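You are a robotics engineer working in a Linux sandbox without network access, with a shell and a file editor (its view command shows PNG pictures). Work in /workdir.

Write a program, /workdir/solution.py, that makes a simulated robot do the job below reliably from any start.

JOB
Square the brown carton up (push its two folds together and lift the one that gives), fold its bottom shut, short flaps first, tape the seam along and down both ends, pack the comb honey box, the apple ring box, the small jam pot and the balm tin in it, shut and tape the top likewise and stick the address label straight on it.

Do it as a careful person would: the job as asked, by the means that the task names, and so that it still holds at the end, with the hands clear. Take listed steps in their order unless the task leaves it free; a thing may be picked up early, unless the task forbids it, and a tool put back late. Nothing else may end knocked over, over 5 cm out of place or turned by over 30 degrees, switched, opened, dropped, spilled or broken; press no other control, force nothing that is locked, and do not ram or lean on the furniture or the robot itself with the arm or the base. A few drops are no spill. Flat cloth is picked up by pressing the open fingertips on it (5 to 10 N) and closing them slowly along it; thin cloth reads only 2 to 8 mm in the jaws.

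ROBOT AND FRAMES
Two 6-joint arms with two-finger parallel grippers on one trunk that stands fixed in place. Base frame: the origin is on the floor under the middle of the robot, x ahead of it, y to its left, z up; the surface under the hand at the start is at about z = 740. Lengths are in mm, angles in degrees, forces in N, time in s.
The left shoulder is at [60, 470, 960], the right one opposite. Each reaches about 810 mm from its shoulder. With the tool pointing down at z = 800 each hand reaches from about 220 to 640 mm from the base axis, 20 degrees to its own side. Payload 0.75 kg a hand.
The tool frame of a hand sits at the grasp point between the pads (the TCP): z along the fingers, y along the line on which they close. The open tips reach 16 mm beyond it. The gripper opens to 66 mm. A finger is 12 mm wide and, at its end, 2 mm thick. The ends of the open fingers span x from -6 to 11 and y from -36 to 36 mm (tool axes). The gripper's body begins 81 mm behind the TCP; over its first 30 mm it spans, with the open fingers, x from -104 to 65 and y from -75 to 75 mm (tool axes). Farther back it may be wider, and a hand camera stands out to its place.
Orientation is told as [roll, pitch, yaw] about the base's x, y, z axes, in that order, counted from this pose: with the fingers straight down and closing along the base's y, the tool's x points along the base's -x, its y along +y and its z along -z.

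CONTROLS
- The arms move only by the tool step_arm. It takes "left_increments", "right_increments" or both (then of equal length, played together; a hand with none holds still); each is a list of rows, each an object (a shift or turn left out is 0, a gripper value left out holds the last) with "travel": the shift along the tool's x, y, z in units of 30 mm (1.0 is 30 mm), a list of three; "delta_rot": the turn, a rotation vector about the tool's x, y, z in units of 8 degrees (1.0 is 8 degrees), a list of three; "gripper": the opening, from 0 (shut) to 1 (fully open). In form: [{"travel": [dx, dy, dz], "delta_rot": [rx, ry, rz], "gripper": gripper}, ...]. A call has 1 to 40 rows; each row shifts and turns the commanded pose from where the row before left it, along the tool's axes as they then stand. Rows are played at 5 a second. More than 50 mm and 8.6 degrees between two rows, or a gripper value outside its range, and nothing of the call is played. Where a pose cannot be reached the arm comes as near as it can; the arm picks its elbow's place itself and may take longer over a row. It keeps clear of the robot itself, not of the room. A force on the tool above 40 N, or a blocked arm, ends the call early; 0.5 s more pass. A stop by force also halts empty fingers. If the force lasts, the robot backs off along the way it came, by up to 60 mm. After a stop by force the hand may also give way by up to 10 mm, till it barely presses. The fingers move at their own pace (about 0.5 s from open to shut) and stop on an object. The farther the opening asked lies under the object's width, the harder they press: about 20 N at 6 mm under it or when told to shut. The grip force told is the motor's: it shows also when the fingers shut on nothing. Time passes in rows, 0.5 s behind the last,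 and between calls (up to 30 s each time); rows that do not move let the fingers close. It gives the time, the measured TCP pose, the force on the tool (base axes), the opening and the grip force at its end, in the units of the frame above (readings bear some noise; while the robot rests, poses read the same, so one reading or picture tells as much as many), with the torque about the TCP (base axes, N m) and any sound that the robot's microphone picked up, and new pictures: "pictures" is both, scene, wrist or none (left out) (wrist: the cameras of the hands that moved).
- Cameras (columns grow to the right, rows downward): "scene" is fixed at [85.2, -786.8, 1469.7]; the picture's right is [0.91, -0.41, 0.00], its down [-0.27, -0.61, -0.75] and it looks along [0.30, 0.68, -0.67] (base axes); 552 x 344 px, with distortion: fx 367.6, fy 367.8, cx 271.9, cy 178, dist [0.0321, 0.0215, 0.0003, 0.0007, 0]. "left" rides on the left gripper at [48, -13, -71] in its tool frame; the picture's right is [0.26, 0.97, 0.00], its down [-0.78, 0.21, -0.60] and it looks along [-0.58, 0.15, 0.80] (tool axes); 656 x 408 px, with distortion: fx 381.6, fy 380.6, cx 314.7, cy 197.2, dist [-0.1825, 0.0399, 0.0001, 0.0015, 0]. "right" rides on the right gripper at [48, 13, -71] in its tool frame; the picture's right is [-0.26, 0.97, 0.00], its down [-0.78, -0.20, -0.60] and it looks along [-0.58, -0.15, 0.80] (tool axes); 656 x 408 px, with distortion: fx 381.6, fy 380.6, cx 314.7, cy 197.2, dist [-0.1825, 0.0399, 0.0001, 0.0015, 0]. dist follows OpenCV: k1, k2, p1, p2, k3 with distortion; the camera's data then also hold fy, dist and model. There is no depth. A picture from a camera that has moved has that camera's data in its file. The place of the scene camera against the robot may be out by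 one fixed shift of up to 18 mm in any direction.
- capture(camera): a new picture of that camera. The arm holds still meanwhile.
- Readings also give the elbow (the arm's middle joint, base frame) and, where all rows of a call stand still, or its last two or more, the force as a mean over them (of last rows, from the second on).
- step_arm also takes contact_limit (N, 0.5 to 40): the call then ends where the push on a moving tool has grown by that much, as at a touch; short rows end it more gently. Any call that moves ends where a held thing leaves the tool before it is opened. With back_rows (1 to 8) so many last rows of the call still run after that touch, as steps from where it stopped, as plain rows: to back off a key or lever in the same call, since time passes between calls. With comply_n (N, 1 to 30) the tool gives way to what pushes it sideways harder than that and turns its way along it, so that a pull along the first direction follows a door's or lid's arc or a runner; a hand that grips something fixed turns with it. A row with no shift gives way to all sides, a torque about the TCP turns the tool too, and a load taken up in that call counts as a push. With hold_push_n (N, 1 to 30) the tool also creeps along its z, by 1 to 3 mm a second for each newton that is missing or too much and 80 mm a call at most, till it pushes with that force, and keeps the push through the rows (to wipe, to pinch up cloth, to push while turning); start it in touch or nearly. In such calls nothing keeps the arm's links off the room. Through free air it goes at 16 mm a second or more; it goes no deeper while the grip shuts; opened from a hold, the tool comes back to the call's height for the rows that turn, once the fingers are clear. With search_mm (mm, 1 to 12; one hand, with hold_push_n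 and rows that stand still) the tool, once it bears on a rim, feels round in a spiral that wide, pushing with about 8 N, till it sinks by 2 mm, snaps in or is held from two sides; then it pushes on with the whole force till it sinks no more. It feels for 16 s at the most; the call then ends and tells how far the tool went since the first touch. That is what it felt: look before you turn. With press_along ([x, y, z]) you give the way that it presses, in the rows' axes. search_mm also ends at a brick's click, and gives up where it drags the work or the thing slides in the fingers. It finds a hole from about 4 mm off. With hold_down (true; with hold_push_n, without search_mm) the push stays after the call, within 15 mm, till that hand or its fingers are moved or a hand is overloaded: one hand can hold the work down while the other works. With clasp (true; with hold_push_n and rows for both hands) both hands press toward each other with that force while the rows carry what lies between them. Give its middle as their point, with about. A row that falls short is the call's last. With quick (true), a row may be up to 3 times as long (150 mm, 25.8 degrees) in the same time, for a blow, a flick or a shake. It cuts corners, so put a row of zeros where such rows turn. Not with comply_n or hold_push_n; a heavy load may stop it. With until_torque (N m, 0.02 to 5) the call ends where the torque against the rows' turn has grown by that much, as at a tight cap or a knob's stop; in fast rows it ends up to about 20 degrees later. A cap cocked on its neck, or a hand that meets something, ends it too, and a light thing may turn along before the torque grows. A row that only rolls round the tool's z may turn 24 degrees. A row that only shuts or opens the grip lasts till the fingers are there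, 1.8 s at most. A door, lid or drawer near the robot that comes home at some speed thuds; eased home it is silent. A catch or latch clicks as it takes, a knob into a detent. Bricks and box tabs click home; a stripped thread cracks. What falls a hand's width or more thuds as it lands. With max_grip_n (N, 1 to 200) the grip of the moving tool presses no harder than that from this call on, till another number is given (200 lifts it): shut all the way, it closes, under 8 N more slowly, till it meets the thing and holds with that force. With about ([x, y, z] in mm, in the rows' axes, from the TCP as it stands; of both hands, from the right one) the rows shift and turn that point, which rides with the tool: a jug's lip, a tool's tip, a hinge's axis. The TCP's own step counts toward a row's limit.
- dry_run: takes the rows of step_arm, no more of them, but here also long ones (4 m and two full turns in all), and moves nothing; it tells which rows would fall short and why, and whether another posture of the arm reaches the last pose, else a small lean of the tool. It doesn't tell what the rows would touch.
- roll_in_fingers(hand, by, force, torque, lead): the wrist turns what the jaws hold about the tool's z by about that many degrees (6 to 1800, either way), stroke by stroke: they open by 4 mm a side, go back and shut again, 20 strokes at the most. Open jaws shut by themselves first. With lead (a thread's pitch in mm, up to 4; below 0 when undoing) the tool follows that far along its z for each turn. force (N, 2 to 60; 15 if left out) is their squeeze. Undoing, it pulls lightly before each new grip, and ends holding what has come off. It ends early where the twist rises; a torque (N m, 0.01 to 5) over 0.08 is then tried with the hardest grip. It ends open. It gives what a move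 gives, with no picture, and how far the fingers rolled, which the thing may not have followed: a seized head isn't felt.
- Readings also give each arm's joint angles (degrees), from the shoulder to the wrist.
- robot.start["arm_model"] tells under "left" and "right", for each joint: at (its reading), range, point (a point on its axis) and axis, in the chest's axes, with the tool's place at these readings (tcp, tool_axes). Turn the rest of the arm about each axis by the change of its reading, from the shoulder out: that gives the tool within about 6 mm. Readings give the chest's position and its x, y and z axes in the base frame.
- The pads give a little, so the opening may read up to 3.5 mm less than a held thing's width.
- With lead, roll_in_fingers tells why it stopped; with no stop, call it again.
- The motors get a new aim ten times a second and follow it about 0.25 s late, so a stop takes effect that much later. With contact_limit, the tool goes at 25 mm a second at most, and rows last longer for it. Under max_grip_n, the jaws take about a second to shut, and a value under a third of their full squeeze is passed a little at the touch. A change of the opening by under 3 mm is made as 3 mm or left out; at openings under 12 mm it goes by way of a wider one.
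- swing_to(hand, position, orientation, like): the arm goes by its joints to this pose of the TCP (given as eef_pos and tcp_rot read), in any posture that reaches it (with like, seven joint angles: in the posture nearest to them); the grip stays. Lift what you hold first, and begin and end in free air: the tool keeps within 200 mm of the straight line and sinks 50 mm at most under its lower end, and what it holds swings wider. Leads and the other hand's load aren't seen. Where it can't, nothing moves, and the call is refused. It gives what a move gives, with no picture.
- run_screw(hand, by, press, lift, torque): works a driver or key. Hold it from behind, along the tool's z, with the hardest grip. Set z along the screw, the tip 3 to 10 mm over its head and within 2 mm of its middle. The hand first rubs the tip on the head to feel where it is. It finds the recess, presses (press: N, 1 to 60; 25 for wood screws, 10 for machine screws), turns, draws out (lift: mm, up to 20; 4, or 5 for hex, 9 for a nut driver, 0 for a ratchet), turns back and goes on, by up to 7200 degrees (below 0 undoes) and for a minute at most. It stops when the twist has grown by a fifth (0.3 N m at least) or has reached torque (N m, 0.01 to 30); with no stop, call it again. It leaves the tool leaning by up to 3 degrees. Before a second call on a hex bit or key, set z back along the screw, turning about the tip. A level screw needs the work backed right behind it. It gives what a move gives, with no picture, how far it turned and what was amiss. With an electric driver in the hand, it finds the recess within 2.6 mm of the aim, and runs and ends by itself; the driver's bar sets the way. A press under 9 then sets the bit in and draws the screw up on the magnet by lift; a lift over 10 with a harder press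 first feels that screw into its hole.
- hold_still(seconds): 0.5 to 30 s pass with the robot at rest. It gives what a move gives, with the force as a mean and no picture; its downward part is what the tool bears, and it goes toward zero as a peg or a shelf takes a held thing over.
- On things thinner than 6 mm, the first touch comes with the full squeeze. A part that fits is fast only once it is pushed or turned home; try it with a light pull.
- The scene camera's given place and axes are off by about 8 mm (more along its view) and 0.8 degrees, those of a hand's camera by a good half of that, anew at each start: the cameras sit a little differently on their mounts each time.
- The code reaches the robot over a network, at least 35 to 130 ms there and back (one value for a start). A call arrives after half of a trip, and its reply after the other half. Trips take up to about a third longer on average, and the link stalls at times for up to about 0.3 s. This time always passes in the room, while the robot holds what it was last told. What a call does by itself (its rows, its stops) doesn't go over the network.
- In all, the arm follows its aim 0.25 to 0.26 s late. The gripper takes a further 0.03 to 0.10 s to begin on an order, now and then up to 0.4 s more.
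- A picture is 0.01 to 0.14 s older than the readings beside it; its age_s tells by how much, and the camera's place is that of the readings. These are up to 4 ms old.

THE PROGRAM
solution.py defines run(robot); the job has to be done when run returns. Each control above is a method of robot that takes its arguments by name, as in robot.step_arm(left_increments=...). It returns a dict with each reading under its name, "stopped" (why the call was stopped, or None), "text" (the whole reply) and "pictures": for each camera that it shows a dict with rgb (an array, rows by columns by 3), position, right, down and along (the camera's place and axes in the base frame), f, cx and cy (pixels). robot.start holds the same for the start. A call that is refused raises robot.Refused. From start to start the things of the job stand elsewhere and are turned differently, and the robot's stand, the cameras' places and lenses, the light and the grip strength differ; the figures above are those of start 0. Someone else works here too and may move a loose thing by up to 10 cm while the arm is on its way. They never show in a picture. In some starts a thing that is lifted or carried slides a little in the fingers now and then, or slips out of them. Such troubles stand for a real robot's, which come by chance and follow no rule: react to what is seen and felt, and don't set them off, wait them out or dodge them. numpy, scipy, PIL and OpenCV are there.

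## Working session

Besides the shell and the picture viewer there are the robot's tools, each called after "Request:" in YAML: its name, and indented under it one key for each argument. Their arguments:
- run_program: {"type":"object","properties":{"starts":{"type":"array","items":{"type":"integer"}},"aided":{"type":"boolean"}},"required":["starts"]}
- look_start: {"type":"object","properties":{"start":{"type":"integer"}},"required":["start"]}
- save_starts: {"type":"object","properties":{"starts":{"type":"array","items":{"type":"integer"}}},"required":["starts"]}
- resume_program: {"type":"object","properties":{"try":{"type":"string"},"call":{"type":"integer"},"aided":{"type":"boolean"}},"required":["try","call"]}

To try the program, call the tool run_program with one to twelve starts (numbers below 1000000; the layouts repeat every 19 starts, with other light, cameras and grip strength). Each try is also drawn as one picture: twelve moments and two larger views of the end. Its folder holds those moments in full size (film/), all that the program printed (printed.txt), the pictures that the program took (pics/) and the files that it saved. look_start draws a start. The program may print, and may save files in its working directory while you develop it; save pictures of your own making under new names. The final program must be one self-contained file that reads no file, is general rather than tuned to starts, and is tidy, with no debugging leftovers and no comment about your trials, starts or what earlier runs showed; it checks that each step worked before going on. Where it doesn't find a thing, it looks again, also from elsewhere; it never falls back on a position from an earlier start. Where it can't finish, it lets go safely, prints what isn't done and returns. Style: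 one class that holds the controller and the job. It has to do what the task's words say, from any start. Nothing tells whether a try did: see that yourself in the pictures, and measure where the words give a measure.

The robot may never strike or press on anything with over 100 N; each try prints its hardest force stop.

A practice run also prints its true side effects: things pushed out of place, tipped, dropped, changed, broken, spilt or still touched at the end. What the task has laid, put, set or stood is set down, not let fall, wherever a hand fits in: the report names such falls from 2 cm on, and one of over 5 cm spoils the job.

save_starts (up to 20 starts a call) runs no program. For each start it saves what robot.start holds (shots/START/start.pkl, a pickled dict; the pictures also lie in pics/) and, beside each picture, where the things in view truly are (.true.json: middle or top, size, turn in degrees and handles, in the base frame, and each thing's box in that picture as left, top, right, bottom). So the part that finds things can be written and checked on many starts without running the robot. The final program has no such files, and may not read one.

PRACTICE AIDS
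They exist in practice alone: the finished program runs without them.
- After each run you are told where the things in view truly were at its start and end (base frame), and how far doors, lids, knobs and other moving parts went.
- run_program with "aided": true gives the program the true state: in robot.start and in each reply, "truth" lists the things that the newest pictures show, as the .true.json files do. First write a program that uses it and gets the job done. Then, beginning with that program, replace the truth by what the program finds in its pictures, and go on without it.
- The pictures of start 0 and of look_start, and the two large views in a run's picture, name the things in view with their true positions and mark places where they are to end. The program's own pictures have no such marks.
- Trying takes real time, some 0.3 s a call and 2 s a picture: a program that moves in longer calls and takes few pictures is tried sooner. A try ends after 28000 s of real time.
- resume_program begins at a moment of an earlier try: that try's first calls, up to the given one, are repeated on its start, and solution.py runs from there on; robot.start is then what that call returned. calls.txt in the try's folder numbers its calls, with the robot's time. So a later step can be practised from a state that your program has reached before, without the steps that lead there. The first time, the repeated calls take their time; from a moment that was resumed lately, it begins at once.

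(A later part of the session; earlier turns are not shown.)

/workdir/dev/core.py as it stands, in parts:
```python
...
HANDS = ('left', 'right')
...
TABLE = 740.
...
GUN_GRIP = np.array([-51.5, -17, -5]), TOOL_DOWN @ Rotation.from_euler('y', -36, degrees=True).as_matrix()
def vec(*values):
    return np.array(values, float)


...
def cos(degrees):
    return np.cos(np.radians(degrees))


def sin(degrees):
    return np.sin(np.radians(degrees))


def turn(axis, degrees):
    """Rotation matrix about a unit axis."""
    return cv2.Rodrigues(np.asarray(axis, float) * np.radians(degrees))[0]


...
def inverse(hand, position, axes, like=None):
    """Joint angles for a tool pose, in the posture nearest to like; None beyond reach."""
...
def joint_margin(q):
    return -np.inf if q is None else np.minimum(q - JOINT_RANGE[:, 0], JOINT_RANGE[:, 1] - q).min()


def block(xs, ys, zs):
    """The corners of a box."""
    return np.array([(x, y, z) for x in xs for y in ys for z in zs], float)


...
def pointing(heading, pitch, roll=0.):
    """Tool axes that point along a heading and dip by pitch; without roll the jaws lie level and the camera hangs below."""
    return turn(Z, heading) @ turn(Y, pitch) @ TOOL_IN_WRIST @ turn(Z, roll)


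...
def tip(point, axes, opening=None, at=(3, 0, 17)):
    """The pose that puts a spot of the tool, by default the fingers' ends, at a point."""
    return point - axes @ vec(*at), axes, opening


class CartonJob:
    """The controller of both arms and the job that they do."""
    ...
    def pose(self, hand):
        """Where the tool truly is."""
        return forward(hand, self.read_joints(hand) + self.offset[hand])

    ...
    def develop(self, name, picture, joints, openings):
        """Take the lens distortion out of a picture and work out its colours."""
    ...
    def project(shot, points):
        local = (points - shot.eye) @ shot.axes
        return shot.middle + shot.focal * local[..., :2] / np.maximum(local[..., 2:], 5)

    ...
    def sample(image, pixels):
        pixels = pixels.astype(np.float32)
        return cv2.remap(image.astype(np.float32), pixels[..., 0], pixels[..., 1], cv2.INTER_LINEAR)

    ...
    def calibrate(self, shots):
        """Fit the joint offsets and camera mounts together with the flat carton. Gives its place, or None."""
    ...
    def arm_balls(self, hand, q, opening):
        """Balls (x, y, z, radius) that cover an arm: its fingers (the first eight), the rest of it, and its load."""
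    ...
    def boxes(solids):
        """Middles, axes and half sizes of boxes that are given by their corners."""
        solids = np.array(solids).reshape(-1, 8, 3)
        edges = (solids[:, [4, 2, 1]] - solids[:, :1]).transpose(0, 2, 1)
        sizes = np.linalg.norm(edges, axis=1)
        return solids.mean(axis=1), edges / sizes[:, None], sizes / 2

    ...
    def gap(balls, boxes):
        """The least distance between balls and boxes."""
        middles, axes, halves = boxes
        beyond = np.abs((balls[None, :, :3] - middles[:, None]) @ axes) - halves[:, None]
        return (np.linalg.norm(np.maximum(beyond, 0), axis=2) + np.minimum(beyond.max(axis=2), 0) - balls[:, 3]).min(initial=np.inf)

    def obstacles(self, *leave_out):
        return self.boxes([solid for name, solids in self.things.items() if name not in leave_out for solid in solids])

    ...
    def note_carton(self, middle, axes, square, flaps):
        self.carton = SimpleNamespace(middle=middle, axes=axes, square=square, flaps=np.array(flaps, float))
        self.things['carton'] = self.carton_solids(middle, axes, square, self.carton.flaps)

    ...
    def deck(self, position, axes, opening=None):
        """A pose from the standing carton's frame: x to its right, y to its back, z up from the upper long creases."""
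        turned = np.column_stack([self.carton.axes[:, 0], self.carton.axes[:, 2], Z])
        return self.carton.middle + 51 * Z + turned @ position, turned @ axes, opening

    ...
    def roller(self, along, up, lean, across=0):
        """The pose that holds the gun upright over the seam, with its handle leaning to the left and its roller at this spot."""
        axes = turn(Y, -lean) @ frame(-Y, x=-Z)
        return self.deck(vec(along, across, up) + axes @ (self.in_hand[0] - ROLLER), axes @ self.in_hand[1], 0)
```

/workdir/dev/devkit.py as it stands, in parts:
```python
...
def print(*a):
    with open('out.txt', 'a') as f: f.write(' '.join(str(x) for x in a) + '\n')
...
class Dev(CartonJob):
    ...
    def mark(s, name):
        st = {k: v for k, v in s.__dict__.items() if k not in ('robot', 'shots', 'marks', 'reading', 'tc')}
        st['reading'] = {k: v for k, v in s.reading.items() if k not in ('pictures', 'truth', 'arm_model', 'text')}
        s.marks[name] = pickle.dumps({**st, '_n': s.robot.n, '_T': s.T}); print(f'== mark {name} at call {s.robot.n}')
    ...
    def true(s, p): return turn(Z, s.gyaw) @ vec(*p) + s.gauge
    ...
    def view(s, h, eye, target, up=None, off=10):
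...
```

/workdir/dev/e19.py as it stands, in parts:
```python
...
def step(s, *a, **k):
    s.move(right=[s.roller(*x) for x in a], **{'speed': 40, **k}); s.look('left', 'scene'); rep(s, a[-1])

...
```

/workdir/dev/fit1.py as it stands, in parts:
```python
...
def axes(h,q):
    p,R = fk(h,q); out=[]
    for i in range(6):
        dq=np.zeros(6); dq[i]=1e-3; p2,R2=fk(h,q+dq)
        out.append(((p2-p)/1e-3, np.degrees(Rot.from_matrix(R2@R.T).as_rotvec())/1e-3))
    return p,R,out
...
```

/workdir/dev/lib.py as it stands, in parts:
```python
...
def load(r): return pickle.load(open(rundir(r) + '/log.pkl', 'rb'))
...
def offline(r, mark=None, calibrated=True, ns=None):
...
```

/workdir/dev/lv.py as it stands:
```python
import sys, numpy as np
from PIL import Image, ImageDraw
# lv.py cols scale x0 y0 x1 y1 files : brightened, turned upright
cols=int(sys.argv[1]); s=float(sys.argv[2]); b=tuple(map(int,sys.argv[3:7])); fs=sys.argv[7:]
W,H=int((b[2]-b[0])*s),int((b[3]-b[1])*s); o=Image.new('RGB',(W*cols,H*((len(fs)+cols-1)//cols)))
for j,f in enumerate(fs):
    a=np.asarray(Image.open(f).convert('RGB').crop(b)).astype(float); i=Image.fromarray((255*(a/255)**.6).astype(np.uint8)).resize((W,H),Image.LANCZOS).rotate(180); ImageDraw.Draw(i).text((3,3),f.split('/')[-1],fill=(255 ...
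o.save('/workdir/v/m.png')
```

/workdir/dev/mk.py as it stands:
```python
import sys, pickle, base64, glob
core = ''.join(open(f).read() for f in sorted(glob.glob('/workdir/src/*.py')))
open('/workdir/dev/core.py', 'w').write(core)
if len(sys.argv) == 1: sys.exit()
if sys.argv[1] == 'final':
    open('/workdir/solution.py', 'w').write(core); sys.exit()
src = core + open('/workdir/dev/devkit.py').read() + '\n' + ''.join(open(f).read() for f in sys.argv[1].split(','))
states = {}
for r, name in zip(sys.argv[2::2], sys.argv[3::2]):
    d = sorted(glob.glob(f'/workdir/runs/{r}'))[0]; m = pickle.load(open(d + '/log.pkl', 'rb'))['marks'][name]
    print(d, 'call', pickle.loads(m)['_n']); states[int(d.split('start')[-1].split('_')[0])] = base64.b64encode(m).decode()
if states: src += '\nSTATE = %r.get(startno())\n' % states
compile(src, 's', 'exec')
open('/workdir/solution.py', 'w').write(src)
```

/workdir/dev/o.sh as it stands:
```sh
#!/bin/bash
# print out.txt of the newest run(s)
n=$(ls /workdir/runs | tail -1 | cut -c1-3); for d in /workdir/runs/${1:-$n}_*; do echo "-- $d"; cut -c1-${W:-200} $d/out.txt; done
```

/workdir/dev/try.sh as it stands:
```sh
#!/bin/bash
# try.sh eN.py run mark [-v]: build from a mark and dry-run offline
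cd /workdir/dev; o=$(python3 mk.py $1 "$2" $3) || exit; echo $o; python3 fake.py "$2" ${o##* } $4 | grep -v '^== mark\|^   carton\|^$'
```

View /workdir/v/m.png

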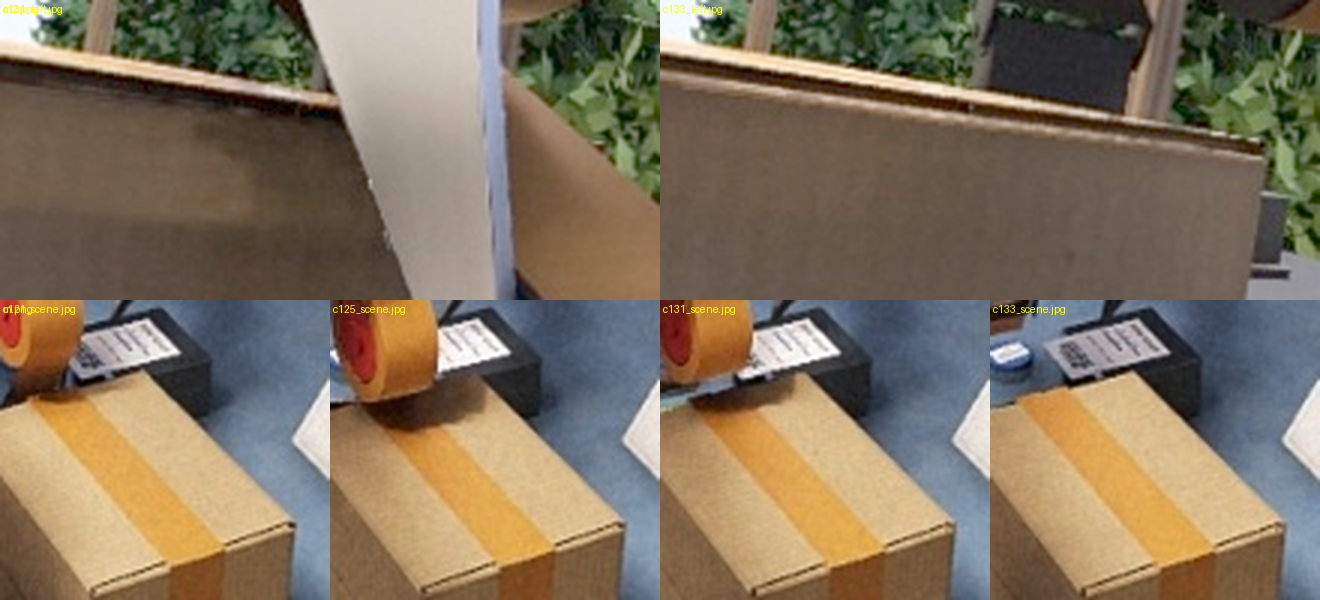

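```bash
cd /workdir; cat > dev/x.py <<'E'
def polar(d, a, lean): return (-124 - d * sin(a), -d * cos(a) + 8, lean)
def exp(s):
    s.show = 'Cb'; s.quiet = True; s.things.pop('red tape gun', None); s.view('left', vec(470, 50, 975), vec(350, -110, 915))
    step(s, (-128, 20, 28), polar(60, 85, 25), polar(60, 55, 20), speed=25)
    for a, l in ((48, 17), (45, 12), (42, 8), (40, 3), (38, -2)): step(s, polar(60, a, l), speed=25)
    step(s, (-200, -20, 0), speed=25); step(s, (-210, 60, 10), speed=45); s.mark('cut')
E
dev/try.sh e19.py,x.py 032_start24 edge | grep -v roller
```

```text
/workdir/runs/032_start24 call 119
```

Request:
resume_program:
  try: "032_start24"
  call: 119
  aided: true

```text
start 24: the program ran to its end; ended at 303 s after 18 calls; force stops 0; side effects: parcel gun is still touched; picture: runs/034_start24/film.png
truly, at the start (base frame, mm): brown carton middle [358.0, -145.0, 742.0], turned -90.0 degrees; comb honey box middle [253.0, 70.0, 755.0], turned -87.0 degrees; brown carton inside top [313.0, -145.0, 828.0], turned -90.0 degrees; apple ring box middle [380.0, 79.0, 758.0], turned 174.0 degrees; small jam pot middle [292.0, 238.0, 759.0], turned 8.0 degrees; balm tin middle [435.0, 207.0, 753.0], turned -171.0 degrees; address label middle [503.0, 100.0, 815.0], turned -90.0 degrees; label feeder middle [529.0, 100.0, 777.0], turned -90.0 degrees; brown carton left bottom flap middle [268.0, -110.0, 749.0], turned to 0.0 degrees (shut 90.0, open 0.0); brown carton left wall middle [358.0, -110.0, 749.0], turned to 2.0 degrees (shut 90.0, open 0.0); brown carton front bottom flap middle [264.0, -145.0, 742.0], turned to 0.0 degrees (shut 90.0, open 0.0); brown carton back bottom flap middle [264.0, -315.0,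 752.0], turned to 0.0 degrees (shut 90.0, open 0.0); brown carton back wall middle [358.0, -315.0, 752.0], turned to 178.0 degrees (shut 90.0, open 0.0); brown carton left top flap middle [448.0, -110.0, 749.0], turned to 0.0 degrees (shut 90.0, open 0.0); brown carton front top flap middle [452.0, -145.0, 742.0], turned to 0.0 degrees (shut 90.0, open 0.0); brown carton right bottom flap middle [268.0, -350.0, 745.0], turned to -0.0 degrees (shut 90.0, open 0.0)
truly, at the end (base frame, mm): brown carton middle [261.0, -239.0, 876.0], turned -87.0 degrees; comb honey box middle [253.0, 70.0, 755.0], turned -87.0 degrees; brown carton inside top [348.0, -236.0, 921.0], turned -87.0 degrees; apple ring box middle [380.0, 79.0, 758.0], turned 174.0 degrees; small jam pot middle [292.0, 238.0, 759.0], turned 8.0 degrees; balm tin middle [435.0, 207.0, 753.0], turned -171.0 degrees; address label middle [503.0, 100.0, 815.0], turned -90.0 degrees; red tape gun middle [337.0, -40.0, 1126.0], turned -103.0 degrees; brown carton left wall middle [343.0, -115.0, 876.0], turned to 89.0 degrees (shut 90.0, open 0.0); brown carton left bottom flap middle [344.0, -158.0, 923.0], turned to 90.0 degrees (shut 90.0, open 0.0); brown carton left top flap middle [343.0, -115.0, 787.0], turned to -0.0 degrees (shut 90.0, open 0.0); brown carton back bottom flap middle [392.0, -236.0, 927.0], turned to 90.2 degrees (shut 90.0, open 0.0); brown carton back wall middle [435.0, -234.0, 876.0], turned to 91.0 degrees (shut 90.0, open 0.0); label feeder middle [529.0, 100.0, 777.0], turned -90.0 degrees; brown carton front bottom flap middle [305.0, -238.0, 927.0], turned to 90.2 degrees (shut 90.0, open 0.0); brown carton back top flap middle [434.0, -234.0, 783.0], turned to 1.5 degrees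 (shut 90.0, open 0.0)
truly, parts that move: brown carton left bottom flap turns from 90 (shut) to 0 (open) degrees: 0 at the start, 0 to 90 on the way, 90 at the end; brown carton left wall turns from 90 (shut) to 0 (open) degrees: 2 at the start, 2 to 89 on the way, 89 at the end; brown carton front bottom flap turns from 90 (shut) to 0 (open) degrees: 0 at the start, 0 to 90.2 on the way, 90.2 at the end; brown carton back bottom flap turns from 90 (shut) to 0 (open) degrees: 0 at the start, 0 to 90.3 on the way, 90.2 at the end; brown carton back wall turns from 90 (shut) to 0 (open) degrees: 178 at the start, 91 to 178 on the way, 91 at the end; brown carton left top flap turns from 90 (shut) to 0 (open) degrees: 0 at the start, 0 to 0 on the way, -0 at the end; brown carton front top flap turns from 90 (shut) to 0 (open) degrees: 0 at the start, 0 to 0 on the way, 0 at the end; brown carton right bottom flap turns from 90 (shut) to 0 (open) degrees: -0 at the start, -0 to 90 on the way, 90 at the end
```

```bash
cd /workdir; dev/o.sh | cut -c1-150 | sed 's/^#.* L\[.* C\[/C[/; s/tcp in gun.*F /F /' | paste - - | cut -c1-170 ;  python3 dev/lv.py 4 1 180 20 500 300 $(ls runs/034*/c*_left.jpg | tail -8)
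```

```text
-- /workdir/runs/034_start24	C[350 -227 876] y-87 t0 W89 b[l90 r90 f90 b90]
C[350 -227 876] y-87 t0 W89 b[l90 r90 f90 b90]	   (np.float64(-173.14912265733952), np.float64(-26.414586181062766), 20) roller [-176.   -9.  -38.] F 
C[350 -227 876] y-87 t0 W89 b[l90 r90 f90 b90]	   (np.float64(-168.58868952864367), np.float64(-32.14783638153149), 17) roller [-171.  -10.  -44.] F [
C[350 -227 876] y-87 t0 W89 b[l90 r90 f90 b90]	   (np.float64(-166.42640687119285), np.float64(-34.42640687119285), 12) roller [-167.  -10.  -46.] F [
C[349 -227 876] y-87 t0 W89 b[l90 r90 f90 b90]	   (np.float64(-164.14783638153148), np.float64(-36.588689528643656), 8) roller [-168.  -11.  -46.] F [
C[350 -229 876] y-87 t0 W89 b[l90 r90 f90 b90]	   (np.float64(-162.56725658119234), np.float64(-37.96266658713868), 3) roller [-172.   -8.  -41.] F [ 
C[350 -236 876] y-87 t0 W89 b[l90 r90 f90 b90]	   (np.float64(-160.9396885195395), np.float64(-39.280645216403315), -2) roller [-179.   -7.  -37.] F [
C[350 -238 876] y-87 t0 W89 b[l90 r90 f90 b90]	   (-200, -20, 0) roller [-212.  -10.  -29.] F [ -3. -11.  -8.] M [0.25, -0.02, 0.12] e [-3.  1. -8.] n
C[350 -238 876] y-87 t0 W89 b[l90 r90 f90 b90]	   (-210, 60, 10) roller [-222.  -10.   51.] F [ -5. -17. -13.] M [0.24, 0.04, 0.13] e [-2.  2. -8.] n 
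== mark cut at call 137	
```

View /workdir/v/m.png

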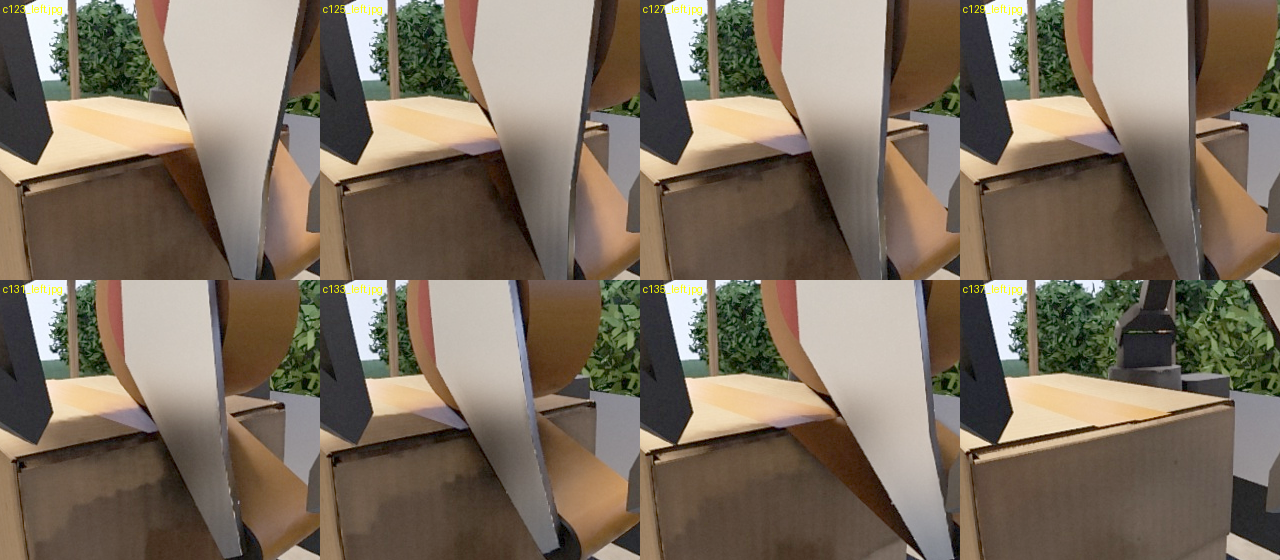

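```bash
cd /workdir; cat > dev/x.py <<'E'
def exp(s):
    s.show = 'Cb'; s.quiet = True; s.things.pop('red tape gun', None); s.view('left', vec(470, 50, 975), vec(350, -130, 915))
    step(s, (-128, 20, 28), (-146, 5, 33), (-146, -15, 34), speed=25); step(s, (-120, -15, 38), (-90, -15, 48), speed=25); step(s, (-80, -15, 52), speed=25);  step(s, (-72, -40, 54), speed=25); step(s, (-60, -40, 54), speed=100); step(s, (-100, -40, 45), speed=25);  step(s, (-130, -40, 35), speed=25); step(s, (-160, -40, 25), speed=25)
E
dev/try.sh e19.py,x.py 032_start24 edge | grep -v roller
```

```text
/workdir/runs/032_start24 call 119
```

Request:
resume_program:
  try: "032_start24"
  call: 119
  aided: true

```text
start 24: the program ran to its end; ended at 299 s after 18 calls; force stops 0; side effects: parcel gun is still touched; picture: runs/035_start24/film.png
truly, at the start (base frame, mm): brown carton middle [358.0, -145.0, 742.0], turned -90.0 degrees; comb honey box middle [253.0, 70.0, 755.0], turned -87.0 degrees; brown carton inside top [313.0, -145.0, 828.0], turned -90.0 degrees; apple ring box middle [380.0, 79.0, 758.0], turned 174.0 degrees; small jam pot middle [292.0, 238.0, 759.0], turned 8.0 degrees; balm tin middle [435.0, 207.0, 753.0], turned -171.0 degrees; address label middle [503.0, 100.0, 815.0], turned -90.0 degrees; label feeder middle [529.0, 100.0, 777.0], turned -90.0 degrees; brown carton left bottom flap middle [268.0, -110.0, 749.0], turned to 0.0 degrees (shut 90.0, open 0.0); brown carton left wall middle [358.0, -110.0, 749.0], turned to 2.0 degrees (shut 90.0, open 0.0); brown carton front bottom flap middle [264.0, -145.0, 742.0], turned to 0.0 degrees (shut 90.0, open 0.0); brown carton back bottom flap middle [264.0, -315.0,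 752.0], turned to 0.0 degrees (shut 90.0, open 0.0); brown carton back wall middle [358.0, -315.0, 752.0], turned to 178.0 degrees (shut 90.0, open 0.0); brown carton left top flap middle [448.0, -110.0, 749.0], turned to 0.0 degrees (shut 90.0, open 0.0); brown carton front top flap middle [452.0, -145.0, 742.0], turned to 0.0 degrees (shut 90.0, open 0.0); brown carton right bottom flap middle [268.0, -350.0, 745.0], turned to -0.0 degrees (shut 90.0, open 0.0)
truly, at the end (base frame, mm): brown carton middle [262.0, -303.0, 876.0], turned -87.0 degrees; comb honey box middle [253.0, 70.0, 755.0], turned -87.0 degrees; brown carton inside top [349.0, -299.0, 921.0], turned -87.0 degrees; apple ring box middle [380.0, 79.0, 758.0], turned 174.0 degrees; small jam pot middle [292.0, 238.0, 759.0], turned 8.0 degrees; address label middle [503.0, 100.0, 815.0], turned -90.0 degrees; red tape gun middle [339.0, -52.0, 1018.0], turned -90.0 degrees; brown carton left wall middle [342.0, -178.0, 876.0], turned to 89.0 degrees (shut 90.0, open 0.0); brown carton left bottom flap middle [344.0, -221.0, 923.0], turned to 90.0 degrees (shut 90.0, open 0.0); label feeder middle [529.0, 100.0, 777.0], turned -90.0 degrees; brown carton left top flap middle [342.0, -178.0, 787.0], turned to -0.0 degrees (shut 90.0, open 0.0); brown carton back bottom flap middle [392.0, -299.0, 927.0], turned to 90.2 degrees (shut 90.0, open 0.0); brown carton back wall middle [436.0, -297.0, 876.0], turned to 91.0 degrees (shut 90.0, open 0.0); brown carton front bottom flap middle [305.0, -301.0, 927.0], turned to 90.2 degrees (shut 90.0, open 0.0); brown carton back top flap middle [435.0, -297.0, 783.0], turned to 1.4 degrees (shut 90.0, open 0.0); brown carton right bottom flap middle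 [354.0, -379.0, 923.0], turned to 90.0 degrees (shut 90.0, open 0.0)
truly, parts that move: brown carton left bottom flap turns from 90 (shut) to 0 (open) degrees: 0 at the start, 0 to 90 on the way, 90 at the end; brown carton left wall turns from 90 (shut) to 0 (open) degrees: 2 at the start, 2 to 89 on the way, 89 at the end; brown carton front bottom flap turns from 90 (shut) to 0 (open) degrees: 0 at the start, 0 to 90.2 on the way, 90.2 at the end; brown carton back bottom flap turns from 90 (shut) to 0 (open) degrees: 0 at the start, 0 to 90.3 on the way, 90.2 at the end; brown carton back wall turns from 90 (shut) to 0 (open) degrees: 178 at the start, 91 to 178 on the way, 91 at the end; brown carton left top flap turns from 90 (shut) to 0 (open) degrees: 0 at the start, 0 to 0 on the way, -0 at the end; brown carton front top flap turns from 90 (shut) to 0 (open) degrees: 0 at the start, 0 to 0 on the way, 0 at the end; brown carton right bottom flap turns from 90 (shut) to 0 (open) degrees: -0 at the start, -0 to 90 on the way, 90 at the end
```

```bash
cd /workdir; dev/o.sh | cut -c1-150 | sed 's/^#.* L\[.* C\[/C[/; s/tcp in gun.*F /F /' | tail -n +3| paste - - | cut -c1-170 ;  python3 dev/lv.py 4 1 180 20 500 300 $(ls runs/035*/c*_left.jpg | tail -8)
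```

```text
C[350 -227 876] y-87 t0 W89 b[l90 r90 f90 b90]	   (-146, -15, 34) roller [-150.   -7.  -28.] F [1. 6. 1.] M [0.09, -0.02, -0.18] e [ -1.   3. -11.] n 
C[351 -265 876] y-87 t0 W89 b[l90 r90 f90 b90]	   (-90, -15, 48) roller [-135.   -9.  -24.] F [-2. -7. -4.] M [0.4, 0.11, 0.07] e [-2.  2. -5.] n 125 
C[351 -281 876] y-87 t0 W89 b[l90 r90 f90 b90]	   (-80, -15, 52) roller [-135.   -1.  -31.] F [ -3. -14.  -6.] M [0.46, 0.09, 0.12] e [-2.  2. -7.] n 
C[351 -288 876] y-87 t0 W89 b[l90 r90 f90 b90]	   (-72, -40, 54) roller [-134.    1.  -57.] F [ 1.  2. -1.] M [0.36, 0.12, -0.01] e [-2.  3. -9.] n 12
C[351 -301 876] y-86 t0 W89 b[l90 r90 f90 b90]	   (-60, -40, 54) roller [-135.    2.  -60.] F [ 4. 19. -4.] M [0.24, -0.05, -0.14] e [ -2.   2. -11.] 
C[351 -301 876] y-86 t0 W89 b[l90 r90 f90 b90]	   (-100, -40, 45) roller [-176.    4.  -58.] F [-3. -8. -7.] M [0.21, -0.12, -0.17] e [ -1.   2. -10.]
C[351 -301 876] y-86 t0 W89 b[l90 r90 f90 b90]	   (-130, -40, 35) roller [-206.    1.  -60.] F [ 4. 16. -3.] M [0.14, -0.07, -0.12] e [ -1.   2. -12.]
C[351 -301 876] y-86 t0 W89 b[l90 r90 f90 b90]	   (-160, -40, 25) roller [-237.    1.  -59.] F [ 5. 16. -3.] M [0.05, -0.04, -0.15] e [ -1.   3. -11.]
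```

View /workdir/v/m.png

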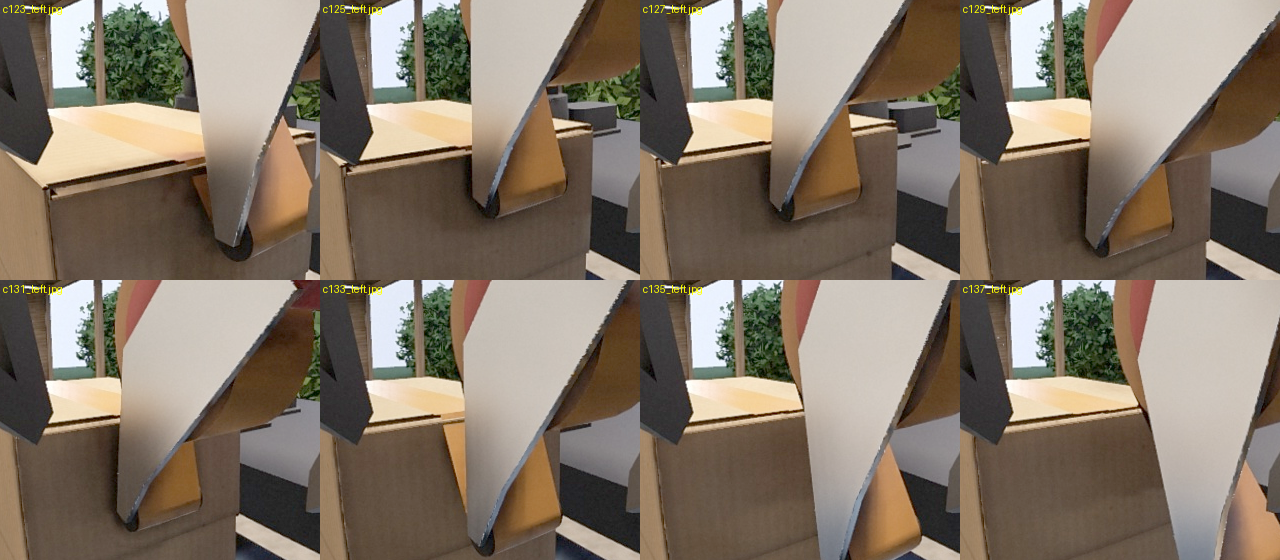

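```bash
cd /workdir; cat dev/lay.py | head -40; ls shots; python3 - <<'E'
import json,glob,numpy as np
for k in range(19):
    T={}
    for f in glob.glob(f'/workdir/shots/{k}/**/*.true.json',recursive=True):
        d=json.load(open(f)); d=d if isinstance(d,list) else d.get('things',d)
        for t in d: T[t['name']]=t
    o=f'{k:2d} '
    for n,s in (('brown carton','C'),('red tape gun','G'),('leaflet','L'),('label feeder','F'),('comb honey box','h'),('apple ring box','a'),('small jam pot','j'),('balm tin','t')):
        t=T.get(n); o+=f"{s}({t['centre'][0]:.0f},{t['centre'][1]:.0f},{t['yaw']:.0f}) " if t else s+'- '
    print(o)
E
```

```text
from lib import *
import json, os
def layouts():
    out = {}
    for k in range(19):
        T = {}
        for f in glob.glob(f'/workdir/shots/{k}/**/*.true.json', recursive=True):
            j = json.load(open(f)); j = j if isinstance(j, list) else j.get('things', j)
            for t in j: T[t['name'].replace('brown carton ', '')] = t
        for d in glob.glob(f'/workdir/runs/009_start{k}'):
            if os.path.exists(d + '/log.pkl'):
                L = pickle.load(open(d + '/log.pkl', 'rb'))['log']
                if len(L) > 10 and L[1]['n'] == 1 and 'T' in L[10]: T = {**L[10]['T'], **T}
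        out[k] = T
    return out
if __name__ == '__main__':
    ims = []
    for k, T in layouts().items():
        im = np.full((175, 290, 3), 255, np.uint8); P = lambda p: np.round(np.c_[(400 - p[:, 1]) / 4, (800 - p[:, 0]) / 4] * 8).astype(np.int32)
        def rect(c, sz, yaw, col):
            cv2.polylines(im, [P(vec(*c[:2]) + (np.array([[-1, -1], [1, -1], [1, 1], [-1, 1]]) * vec(*sz[:2]) / 2) @ turn(Z, yaw)[:2, :2].T)], True, col, 1, cv2.LINE_AA, 3)
        for y in (0,): cv2.line(im, (100, 0), (100, 175), (220, 220, 220))
        cv2.line(im, (0, 162), (290, 162), (0, 0, 0)); cv2.line(im, (0, 100), (290, 100), (220, 220, 220))
        for n, t in T.items():
            if n == 'brown carton': rect(vec(*t['centre']) + turn(Z, t['yaw'])[:, 0] * 85, (410, 272), t['yaw'], (160, 100, 30)); rect(t['centre'], (240, 101), t['yaw'], (200, 170, 120))
            elif 'size' in t and 'centre' in t: rect(t['centre'], t['size'], t['yaw'], {'red': (255, 0, 0), 'lab': (0, 0, 0), 'lea': (128, 128, 128), 'add': (150, 150, 150)}.get(n[:3], (0, 120, 255)))
        cv2.putText(im, str(k), (3, 14), 0, .5, (0, 0, 0)); cv2.rectangle(im, (0, 0), (289, 174), (0, 0, 0)); ims.append(im)
    save(tile(ims, 5))
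0
1
10
11
12
13
14
15
16
17
18
2
3
4
5
6
7
8
9
 0 C(358,-195,-90) G- L- F- h(294,-3,-97) a(444,189,153) j(253,130,-90) t(337,169,-168) 
 1 C(384,-203,-56) G- L- F(564,150,-61) h(293,64,-79) a(407,52,-104) j(423,242,70) t(315,192,165) 
 2 C(347,-190,-105) G- L- F(529,100,-90) h(372,44,-25) a(443,258,139) j(284,171,-126) t(526,-35,-96) 
 3 C(294,-265,-94) G- L(686,-302,-96) F(556,12,-90) h(256,-34,-109) a(384,16,-4) j(450,108,-10) t(256,122,-121) 
 4 C(353,-30,-80) G- L- F(594,190,-88) h(284,190,-106) a(388,170,-43) j(535,312,150) t(410,352,-178) 
 5 C(358,-145,-90) G- L- F(529,100,-90) h(253,70,-87) a(380,79,174) j(292,238,8) t(435,207,-171) 
 6 C(360,-194,-96) G- L- F(529,58,-61) h(378,58,-106) a(258,269,93) j(231,-19,-93) t(225,62,27) 
 7 C(470,-139,-98) G- L- F(681,134,-121) h(339,100,-120) a(471,123,76) j(416,277,4) t(597,286,-86) 
 8 C(375,-170,-70) G- L- F(594,98,-68) h(359,90,-89) a(442,56,-71) j(336,205,107) t(434,209,89) 
 9 C(358,-145,-90) G- L- F(529,100,-90) h(360,163,179) a(274,66,-8) j(397,267,163) t(474,223,88) 
10 C(446,-108,-95) G- L- F(548,161,-78) h(247,149,-67) a(388,98,-163) j(265,49,26) t(372,335,168) 
11 C(331,-119,-93) G- L- F(493,250,-83) h(267,84,-123) a(427,95,-17) j(333,320,168) t(305,187,92) 
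12 C(303,-156,-94) G- L(688,-284,-105) F- h(311,61,-167) a(408,187,83) j(246,231,-7) t(557,188,94) 
13 C(358,-45,-90) G- L- F(529,200,-90) h(356,192,-37) a(335,368,-105) j- t(489,321,-103) 
14 C- G- L- F(516,76,-86) h(276,1,-122) a(246,182,151) j(367,118,-156) t(451,234,2) 
15 C(408,-195,-90) G- L- F- h(303,20,-87) a(431,-2,57) j(301,192,-91) t(433,98,64) 
16 C(313,-171,-65) G- L(658,-254,-92) F(551,160,-89) h(233,55,-85) a(361,55,-58) j(253,255,-74) t(235,157,151) 
17 C(316,-241,-61) G- L(704,-297,-92) F- h(268,29,-77) a(372,75,63) j(285,141,-8) t(500,156,-61) 
18 C(358,-195,-90) G- L- F(529,50,-90) h(299,5,-4) a(407,37,-71) j(415,214,76) t(308,152,162) 
```

```bash
cd /workdir/dev; cat > top.py <<'E'
from core import *
import pickle, glob, sys
from PIL import Image
np.set_printoptions(precision=1, suppress=True, linewidth=200)
class R0: pass
def load(run):
    D = pickle.load(open(sorted(glob.glob(f'/workdir/runs/{run}'))[0] + '/log.pkl', 'rb'))
    s = CartonJob.__new__(CartonJob); s.mount = D['mount']; s.offset = {h: np.zeros(6) for h in HANDS}; s.mount_error = {n: np.zeros(6) for n in HANDS + ('scene',)}; s.balance = {n: np.ones(3) for n in s.mount_error}
    s.things = {}; s.load = {h: [] for h in HANDS}; s.stand = s.boxes([block((-300, 150), (-620, 620), (700, 805)), block((-160, -40), (-60, 60), (800, 1800))])
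    return s, D
def save(a, f='/workdir/v/m.png'): Image.fromarray(np.clip(a, 0, 255).astype(np.uint8)).save(f)
def tile(ims, cols):
    H, W = max(i.shape[0] for i in ims), max(i.shape[1] for i in ims); o = np.zeros((H * ((len(ims) + cols - 1) // cols), W * cols, 3))
    for j, i in enumerate(ims): o[j // cols * H:j // cols * H + i.shape[0], j % cols * W:j % cols * W + i.shape[1]] = i
    return o
if __name__ == '__main__':
    ims = []
    for k in range(10):
        s, D = load(f'009_start{k}'); shots = [s.develop(*x['args']) for x in D['shots'][:18]]; c = s.calibrate(shots)
        xs, ys = np.arange(900, 50, -4.), np.arange(600, -1000, -4.); grid = np.stack(np.meshgrid(xs, ys, [TABLE], indexing='ij'), axis=-1)[:, :, 0]
        acc = 0; wt = 1e-6
        for sh in shots:
            px = s.project(sh, grid); w = s.sample(sh.seen, px) * ((grid - sh.eye) @ sh.axes[:, 2] > 50) * ((sh.eye[2] - TABLE) / np.linalg.norm(grid - sh.eye, axis=2)) ** 12
            acc = acc + w[..., None] * s.sample(sh.rgb, px); wt = wt + w
        im = np.ascontiguousarray((acc / wt[..., None]).clip(0, 255).astype(np.uint8))
        for x in (200, 400, 600): cv2.line(im, (0, (900 - x) // 4), (399, (900 - x) // 4), (255, 255, 255), 1)
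        cv2.line(im, (150, 0), (150, 212), (255, 255, 255)); cv2.putText(im, str(k), (3, 14), 0, .5, (255, 255, 0)); ims.append(im)
    save(tile(ims, 3))
E
python3 mk.py; time python3 top.py
```

```text
Traceback (most recent call last):
  File "/workdir/dev/top.py", line 19, in <module>
    s, D = load(f'009_start{k}'); shots = [s.develop(*x['args']) for x in D['shots'][:18]]; c = s.calibrate(shots)
                                                      ~^^^^^^^^
KeyError: 'args'

real	0m0.327s
user	0m0.450s
sys	0m0.056s
```

View /workdir/v/m.png

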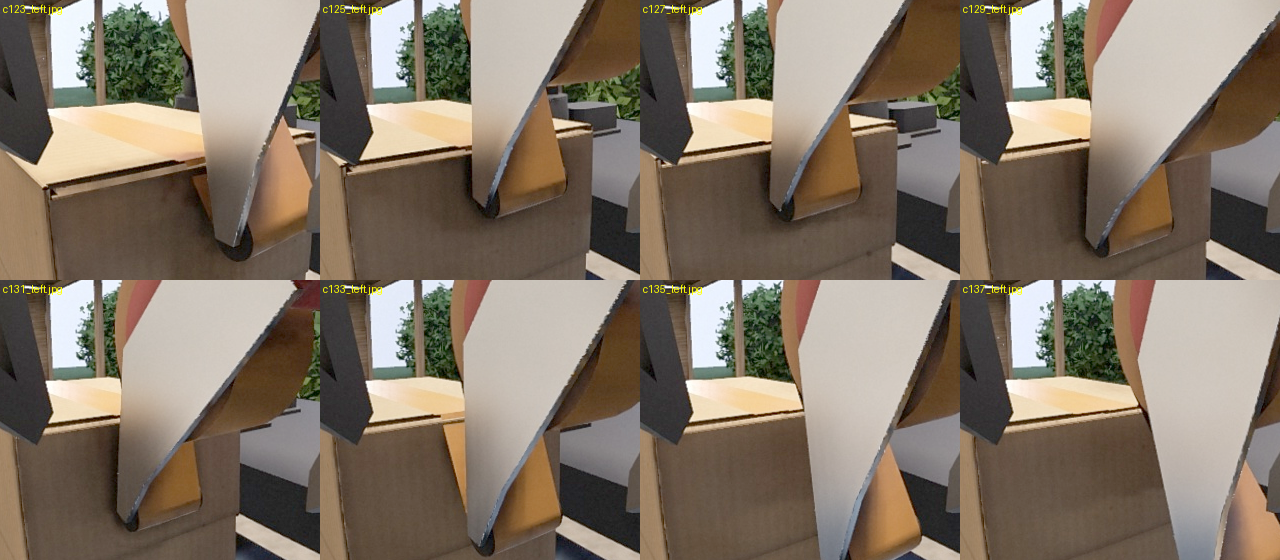

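```bash
cd /workdir/dev; python3 - <<'E'
import pickle
D=pickle.load(open('/workdir/runs/009_start0/log.pkl','rb')); print(D.keys(), len(D['shots']), {k:type(v).__name__ for k,v in D['shots'][0].items()})
E
grep -ln "009_start" *.py; sed -n 1,14p t13.py
```

```text
dict_keys(['log', 'marks', 'shots', 'mount', 'offset', 'mount_error']) 18 {'name': 'str', 'rgb': 'ndarray', 'dist': 'ndarray', 'focal': 'ndarray', 'middle': 'ndarray', 'joints': 'dict', 'openings': 'dict', 'given': 'tuple', 'eye': 'ndarray', 'axes': 'ndarray', 'n': 'int', 'T': 'dict'}
lay.py
t10.py
t11.py
t12.py
t13.py
t6.py
t7.py
t8.py
t9.py
top.py
from lib import *
best=[]
for k in (2,3,4,5,6):
    s,S,D=offline(f'009_start{k}'); s.calibrate(S); t=D['log'][-1]['T']['leaflet']; c=vec(*t['centre']); R=turn(Z,t['yaw']); ex=R[:,0]; ey=unit(R[:,1]*150+Z*262)
    xs=np.arange(-230,230,.5); ys=np.arange(180,-180,-.5); P=c-R[:,1]*20+xs[None,:,None]*ex+ys[:,None,None]*ey
    for sh in S:
        uv=s.project(sh,P); m=s.sample(sh.seen,uv)*((P-sh.eye)@sh.axes[:,2]>50); sc=m[100:400,:500].mean()/np.linalg.norm(sh.eye-c)
        best.append((sc,s.sample(sh.rgb,uv)*m[...,None]))
best.sort(key=lambda x:-x[0]); save(tile([b[1] for b in best[:2]],2,.85))
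```

```bash
cd /workdir/dev; cat lib.py | head -40
```

```text
from core import *
import pickle, glob, sys, time
np.set_printoptions(precision=1, suppress=True, linewidth=220)
def rundir(r): return sorted(glob.glob(f'/workdir/runs/{r}'))[-1]
def load(r): return pickle.load(open(rundir(r) + '/log.pkl', 'rb'))
def RPY(*a): return Rotation.from_euler('xyz', a, degrees=True).as_matrix() @ TOOL_DOWN
def offline(r, mark=None, calibrated=True, ns=None):
    D = load(r); s = CartonJob.__new__(CartonJob); s.mount = D['mount']; s.balance = D.get('balance') or {h: np.ones(3) for h in HANDS + ('scene',)}
    if mark: s.__dict__.update(pickle.loads(D['marks'][mark]))
    s.offset = D['offset'] if calibrated else {h: np.zeros(6) for h in HANDS}
    s.mount_error = D['mount_error'] if calibrated else {h: np.zeros(6) for h in HANDS + ('scene',)}
    shots = []
    for x in D['shots']:
        if ns is not None and x['n'] not in ns: continue
        if 'args' not in x:
            x['args'] = (x['name'], dict(rgb=x['rgb'], f=x['focal'][0], fy=x['focal'][1], cx=x['middle'][0], cy=x['middle'][1], dist=x['dist'], position=x['given'][0], right=x['given'][1][:, 0], down=x['given'][1][:, 1], along=x['given'][1][:, 2]), x['joints'], x['openings'])
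        sh = s.develop(*x['args']); sh.n = x['n']; sh.T = x['T']; shots.append(sh)
    return s, shots, D
def save(im, f='m'): cv2.imwrite(f'/workdir/v/{f}.png', np.clip(im, 0, 255).astype(np.uint8)[..., ::-1] if im.ndim == 3 else np.clip(im, 0, 255).astype(np.uint8))
def tile(ims, cols, scale=1.):
    ims = [cv2.resize(i, None, fx=scale, fy=scale, interpolation=cv2.INTER_AREA if scale < 1 else cv2.INTER_CUBIC) for i in ims]
    H = max(i.shape[0] for i in ims); W = max(i.shape[1] for i in ims); o = np.zeros((H * -(-len(ims) // cols), W * cols, 3), np.uint8)
    for j, i in enumerate(ims): o[j // cols * H:j // cols * H + i.shape[0], j % cols * W:j % cols * W + i.shape[1]] = i if i.ndim == 3 else i[..., None]
    return o
def rq(rep, h):
    r = vec(*rep[h + '_joint angles'])[[0, 1, 3, 4, 5, 6]]; return inverse(h, vec(*rep[h + '_eef_pos']), RPY(*rep[h + '_tcp_rot']), r)
def draw(s, sh, solids, col=(255, 0, 255)):
    im = sh.rgb.clip(0, 255).astype(np.uint8).copy()
    if hasattr(sh, 'seen'): im[~sh.seen] //= 2
    for so in solids:
        cs, _ = cv2.findContours(s.outline(sh, [so]), cv2.RETR_EXTERNAL, cv2.CHAIN_APPROX_SIMPLE); cv2.drawContours(im, cs, -1, col, 1)
    cv2.putText(im, f'{sh.n} {sh.name}', (5, 20), 0, .7, (255, 255, 0), 2); return im
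```

```bash
cd /workdir/dev; cat > top.py <<'E'
from lib import *
def mosaic(s, shots):
    xs, ys = np.arange(900, 50, -4.), np.arange(600, -1000, -4.); grid = np.stack(np.meshgrid(xs, ys, [TABLE], indexing='ij'), axis=-1)[:, :, 0]
    acc = 0; wt = 1e-12
    for sh in shots:
        px = s.project(sh, grid); w = s.sample(sh.seen, px) * ((grid - sh.eye) @ sh.axes[:, 2] > 50) * ((sh.eye[2] - TABLE) / np.linalg.norm(grid - sh.eye, axis=2)) ** 12
        acc = acc + w[..., None] * s.sample(sh.rgb, px); wt = wt + w
    im = np.ascontiguousarray((acc / wt[..., None]).clip(0, 255).astype(np.uint8))
    for x in (200, 400, 600): cv2.line(im, (0, (900 - x) // 4), (399, (900 - x) // 4), (255, 255, 255), 1)
    cv2.line(im, (150, 0), (150, 212), (255, 255, 255)); return im
if __name__ == '__main__':
    ims = []
    for k in (0, 1, 2, 3, 4, 6, 7, 8, 9):
        s, shots, D = offline(f'009_start{k}'); s.calibrate(shots); im = mosaic(s, shots); cv2.putText(im, str(k), (3, 14), 0, .5, (255, 255, 0)); ims.append(im)
    save(tile(ims, 3))
E
time python3 top.py
```

```text
real	0m13.928s
user	0m20.704s
sys	0m0.479s
```

View /workdir/v/m.png

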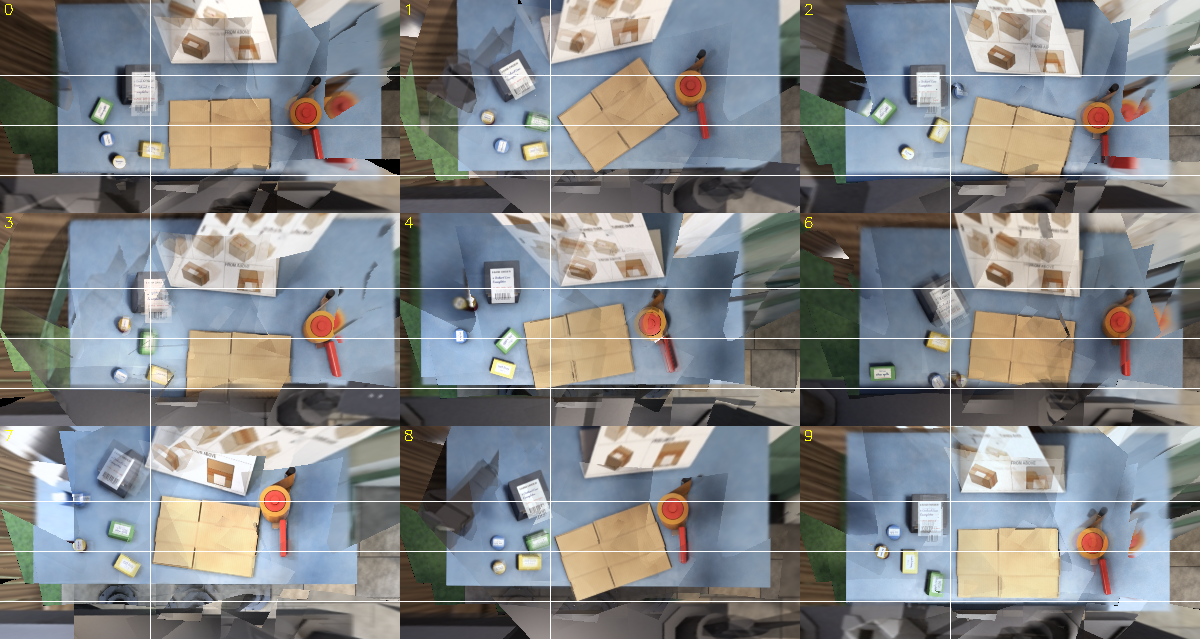

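```bash
cd /workdir/dev; cat > t20.py <<'E'
from lib import *
import itertools
s = CartonJob.__new__(CartonJob); s.load = {h: [] for h in HANDS}; s.stand = s.boxes([block((-300, 150), (-620, 620), (700, 805)), block((-160, -40), (-60, 60), (800, 1800))]); s.in_hand = GUN_GRIP
s.reading = {h + '_grip_width': 22 for h in HANDS}
GUN = [block((-17, 93), (-48, 63), (-31, 33)), block((93, 154), (-63, 5), (-31, 31)), block((-154, -17), (-30, -4), (-20, 20))]
def setup(c, yaw, dz):
    s.things = {}; R = turn(Z, yaw) @ turn(X, -90); s.note_carton(vec(*c, dz - 51), R, 90, [[90] * 4, [0] * 4])
def gunsolids(pose):
    G = pose[1] @ GUN_GRIP[1].T; o = pose[0] - G @ GUN_GRIP[0]; return [o + b @ G.T for b in GUN]
path = [(0, 8, 12), (-60, 8, 18), (-112, 10, 30), (-140, 15, 42), (-146, -10, 48), (-130, -50, 48)]
for c, yaw in (((350, -260), -90), ((380, -260), -90), ((380, -230), -80), ((390, -215), -70), ((390, -250), -70)):
  for dz in (927, 842):
    setup(c, yaw, dz); P = [s.roller(*p) for p in path]; Q = [inverse('right', *p[:2]) for p in P]
    if any(q is None for q in Q): print(c, yaw, 'right fails'); continue
    RB = np.vstack([s.arm_balls('right', q, 22) for q in Q]); GB = s.boxes([b for p in P for b in gunsolids(p)]); CB = s.obstacles(); res = []
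    for u, w, hd, pi, ro in itertools.product((-50, -75), (64,), range(-70, -9, 10), range(20, 71, 10), range(-180, 180, 30)):
        p = s.deck(*tip(vec(u, w, 2), pointing(hd, pi, ro), 0)); q = inverse('left', *p[:2])
        if joint_margin(q) < 5: continue
        b = s.arm_balls('left', q, 0); ap = (np.linalg.norm(b[:, None, :3] - RB[None, :, :3], axis=2) - b[:, 3:] - RB[:, 3]).min() - 20
        v = (q[2] - 30, s.gap(b, GB), ap, s.gap(b[8:], CB) + 5); res.append((min(v), u, hd, pi, ro, np.round(v).tolist()))
    res.sort(key=lambda r: -r[0]); print(c, yaw, dz, 'right q3', Q[-1][2].round())
    for u in (-50, -75): print('    ', [r[1:] for r in res if r[1] == u][:2])
E
python3 t20.py
```

```text
(350, -260) -90 right fails
(350, -260) -90 842 right q3 52.0
     []
     []
(380, -260) -90 right fails
(380, -260) -90 842 right q3 47.0
     []
     []
(380, -230) -80 927 right q3 47.0
     [(-50, -10, 20, -60, [16.0, -7.0, 4.0, 26.0]), (-50, -10, 20, -120, [17.0, -9.0, 5.0, 29.0])]
     [(-75, -20, 20, -60, [12.0, 13.0, 37.0, 49.0]), (-75, -20, 20, -120, [13.0, 9.0, 38.0, 48.0])]
(380, -230) -80 842 right q3 56.0
     [(-50, -10, 20, 30, [18.0, -21.0, -0.0, 20.0]), (-50, -10, 20, 150, [18.0, -23.0, 2.0, 31.0])]
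     [(-75, -10, 20, -60, [28.0, -7.0, 12.0, 49.0]), (-75, -10, 20, -120, [28.0, -9.0, 14.0, 50.0])]
(390, -215) -70 927 right q3 63.0
     [(-50, -30, 20, 150, [13.0, 14.0, 56.0, 31.0]), (-50, -20, 20, -60, [26.0, 13.0, 38.0, 27.0])]
     [(-75, -30, 20, -150, [25.0, 26.0, 61.0, 47.0]), (-75, -30, 20, -120, [24.0, 27.0, 53.0, 48.0])]
(390, -215) -70 842 right q3 70.0
     [(-50, -20, 20, -60, [26.0, 13.0, 37.0, 27.0]), (-50, -20, 30, -60, [21.0, 10.0, 28.0, 36.0])]
     [(-75, -30, 20, -150, [25.0, 26.0, 61.0, 47.0]), (-75, -30, 20, -120, [24.0, 27.0, 53.0, 48.0])]
(390, -250) -70 927 right q3 76.0
     [(-50, -20, 20, -60, [11.0, 13.0, 41.0, 27.0]), (-50, -20, 20, -120, [11.0, 9.0, 41.0, 28.0])]
     [(-75, -20, 20, -60, [25.0, 13.0, 44.0, 49.0]), (-75, -30, 20, 120, [12.0, 14.0, 50.0, 47.0])]
(390, -250) -70 842 right q3 82.0
     [(-50, -10, 20, -60, [23.0, -7.0, 14.0, 26.0]), (-50, -10, 30, -60, [15.0, -8.0, 2.0, 32.0])]
     [(-75, -20, 20, -60, [25.0, 13.0, 44.0, 49.0]), (-75, -20, 30, -60, [19.0, 10.0, 33.0, 54.0])]
```

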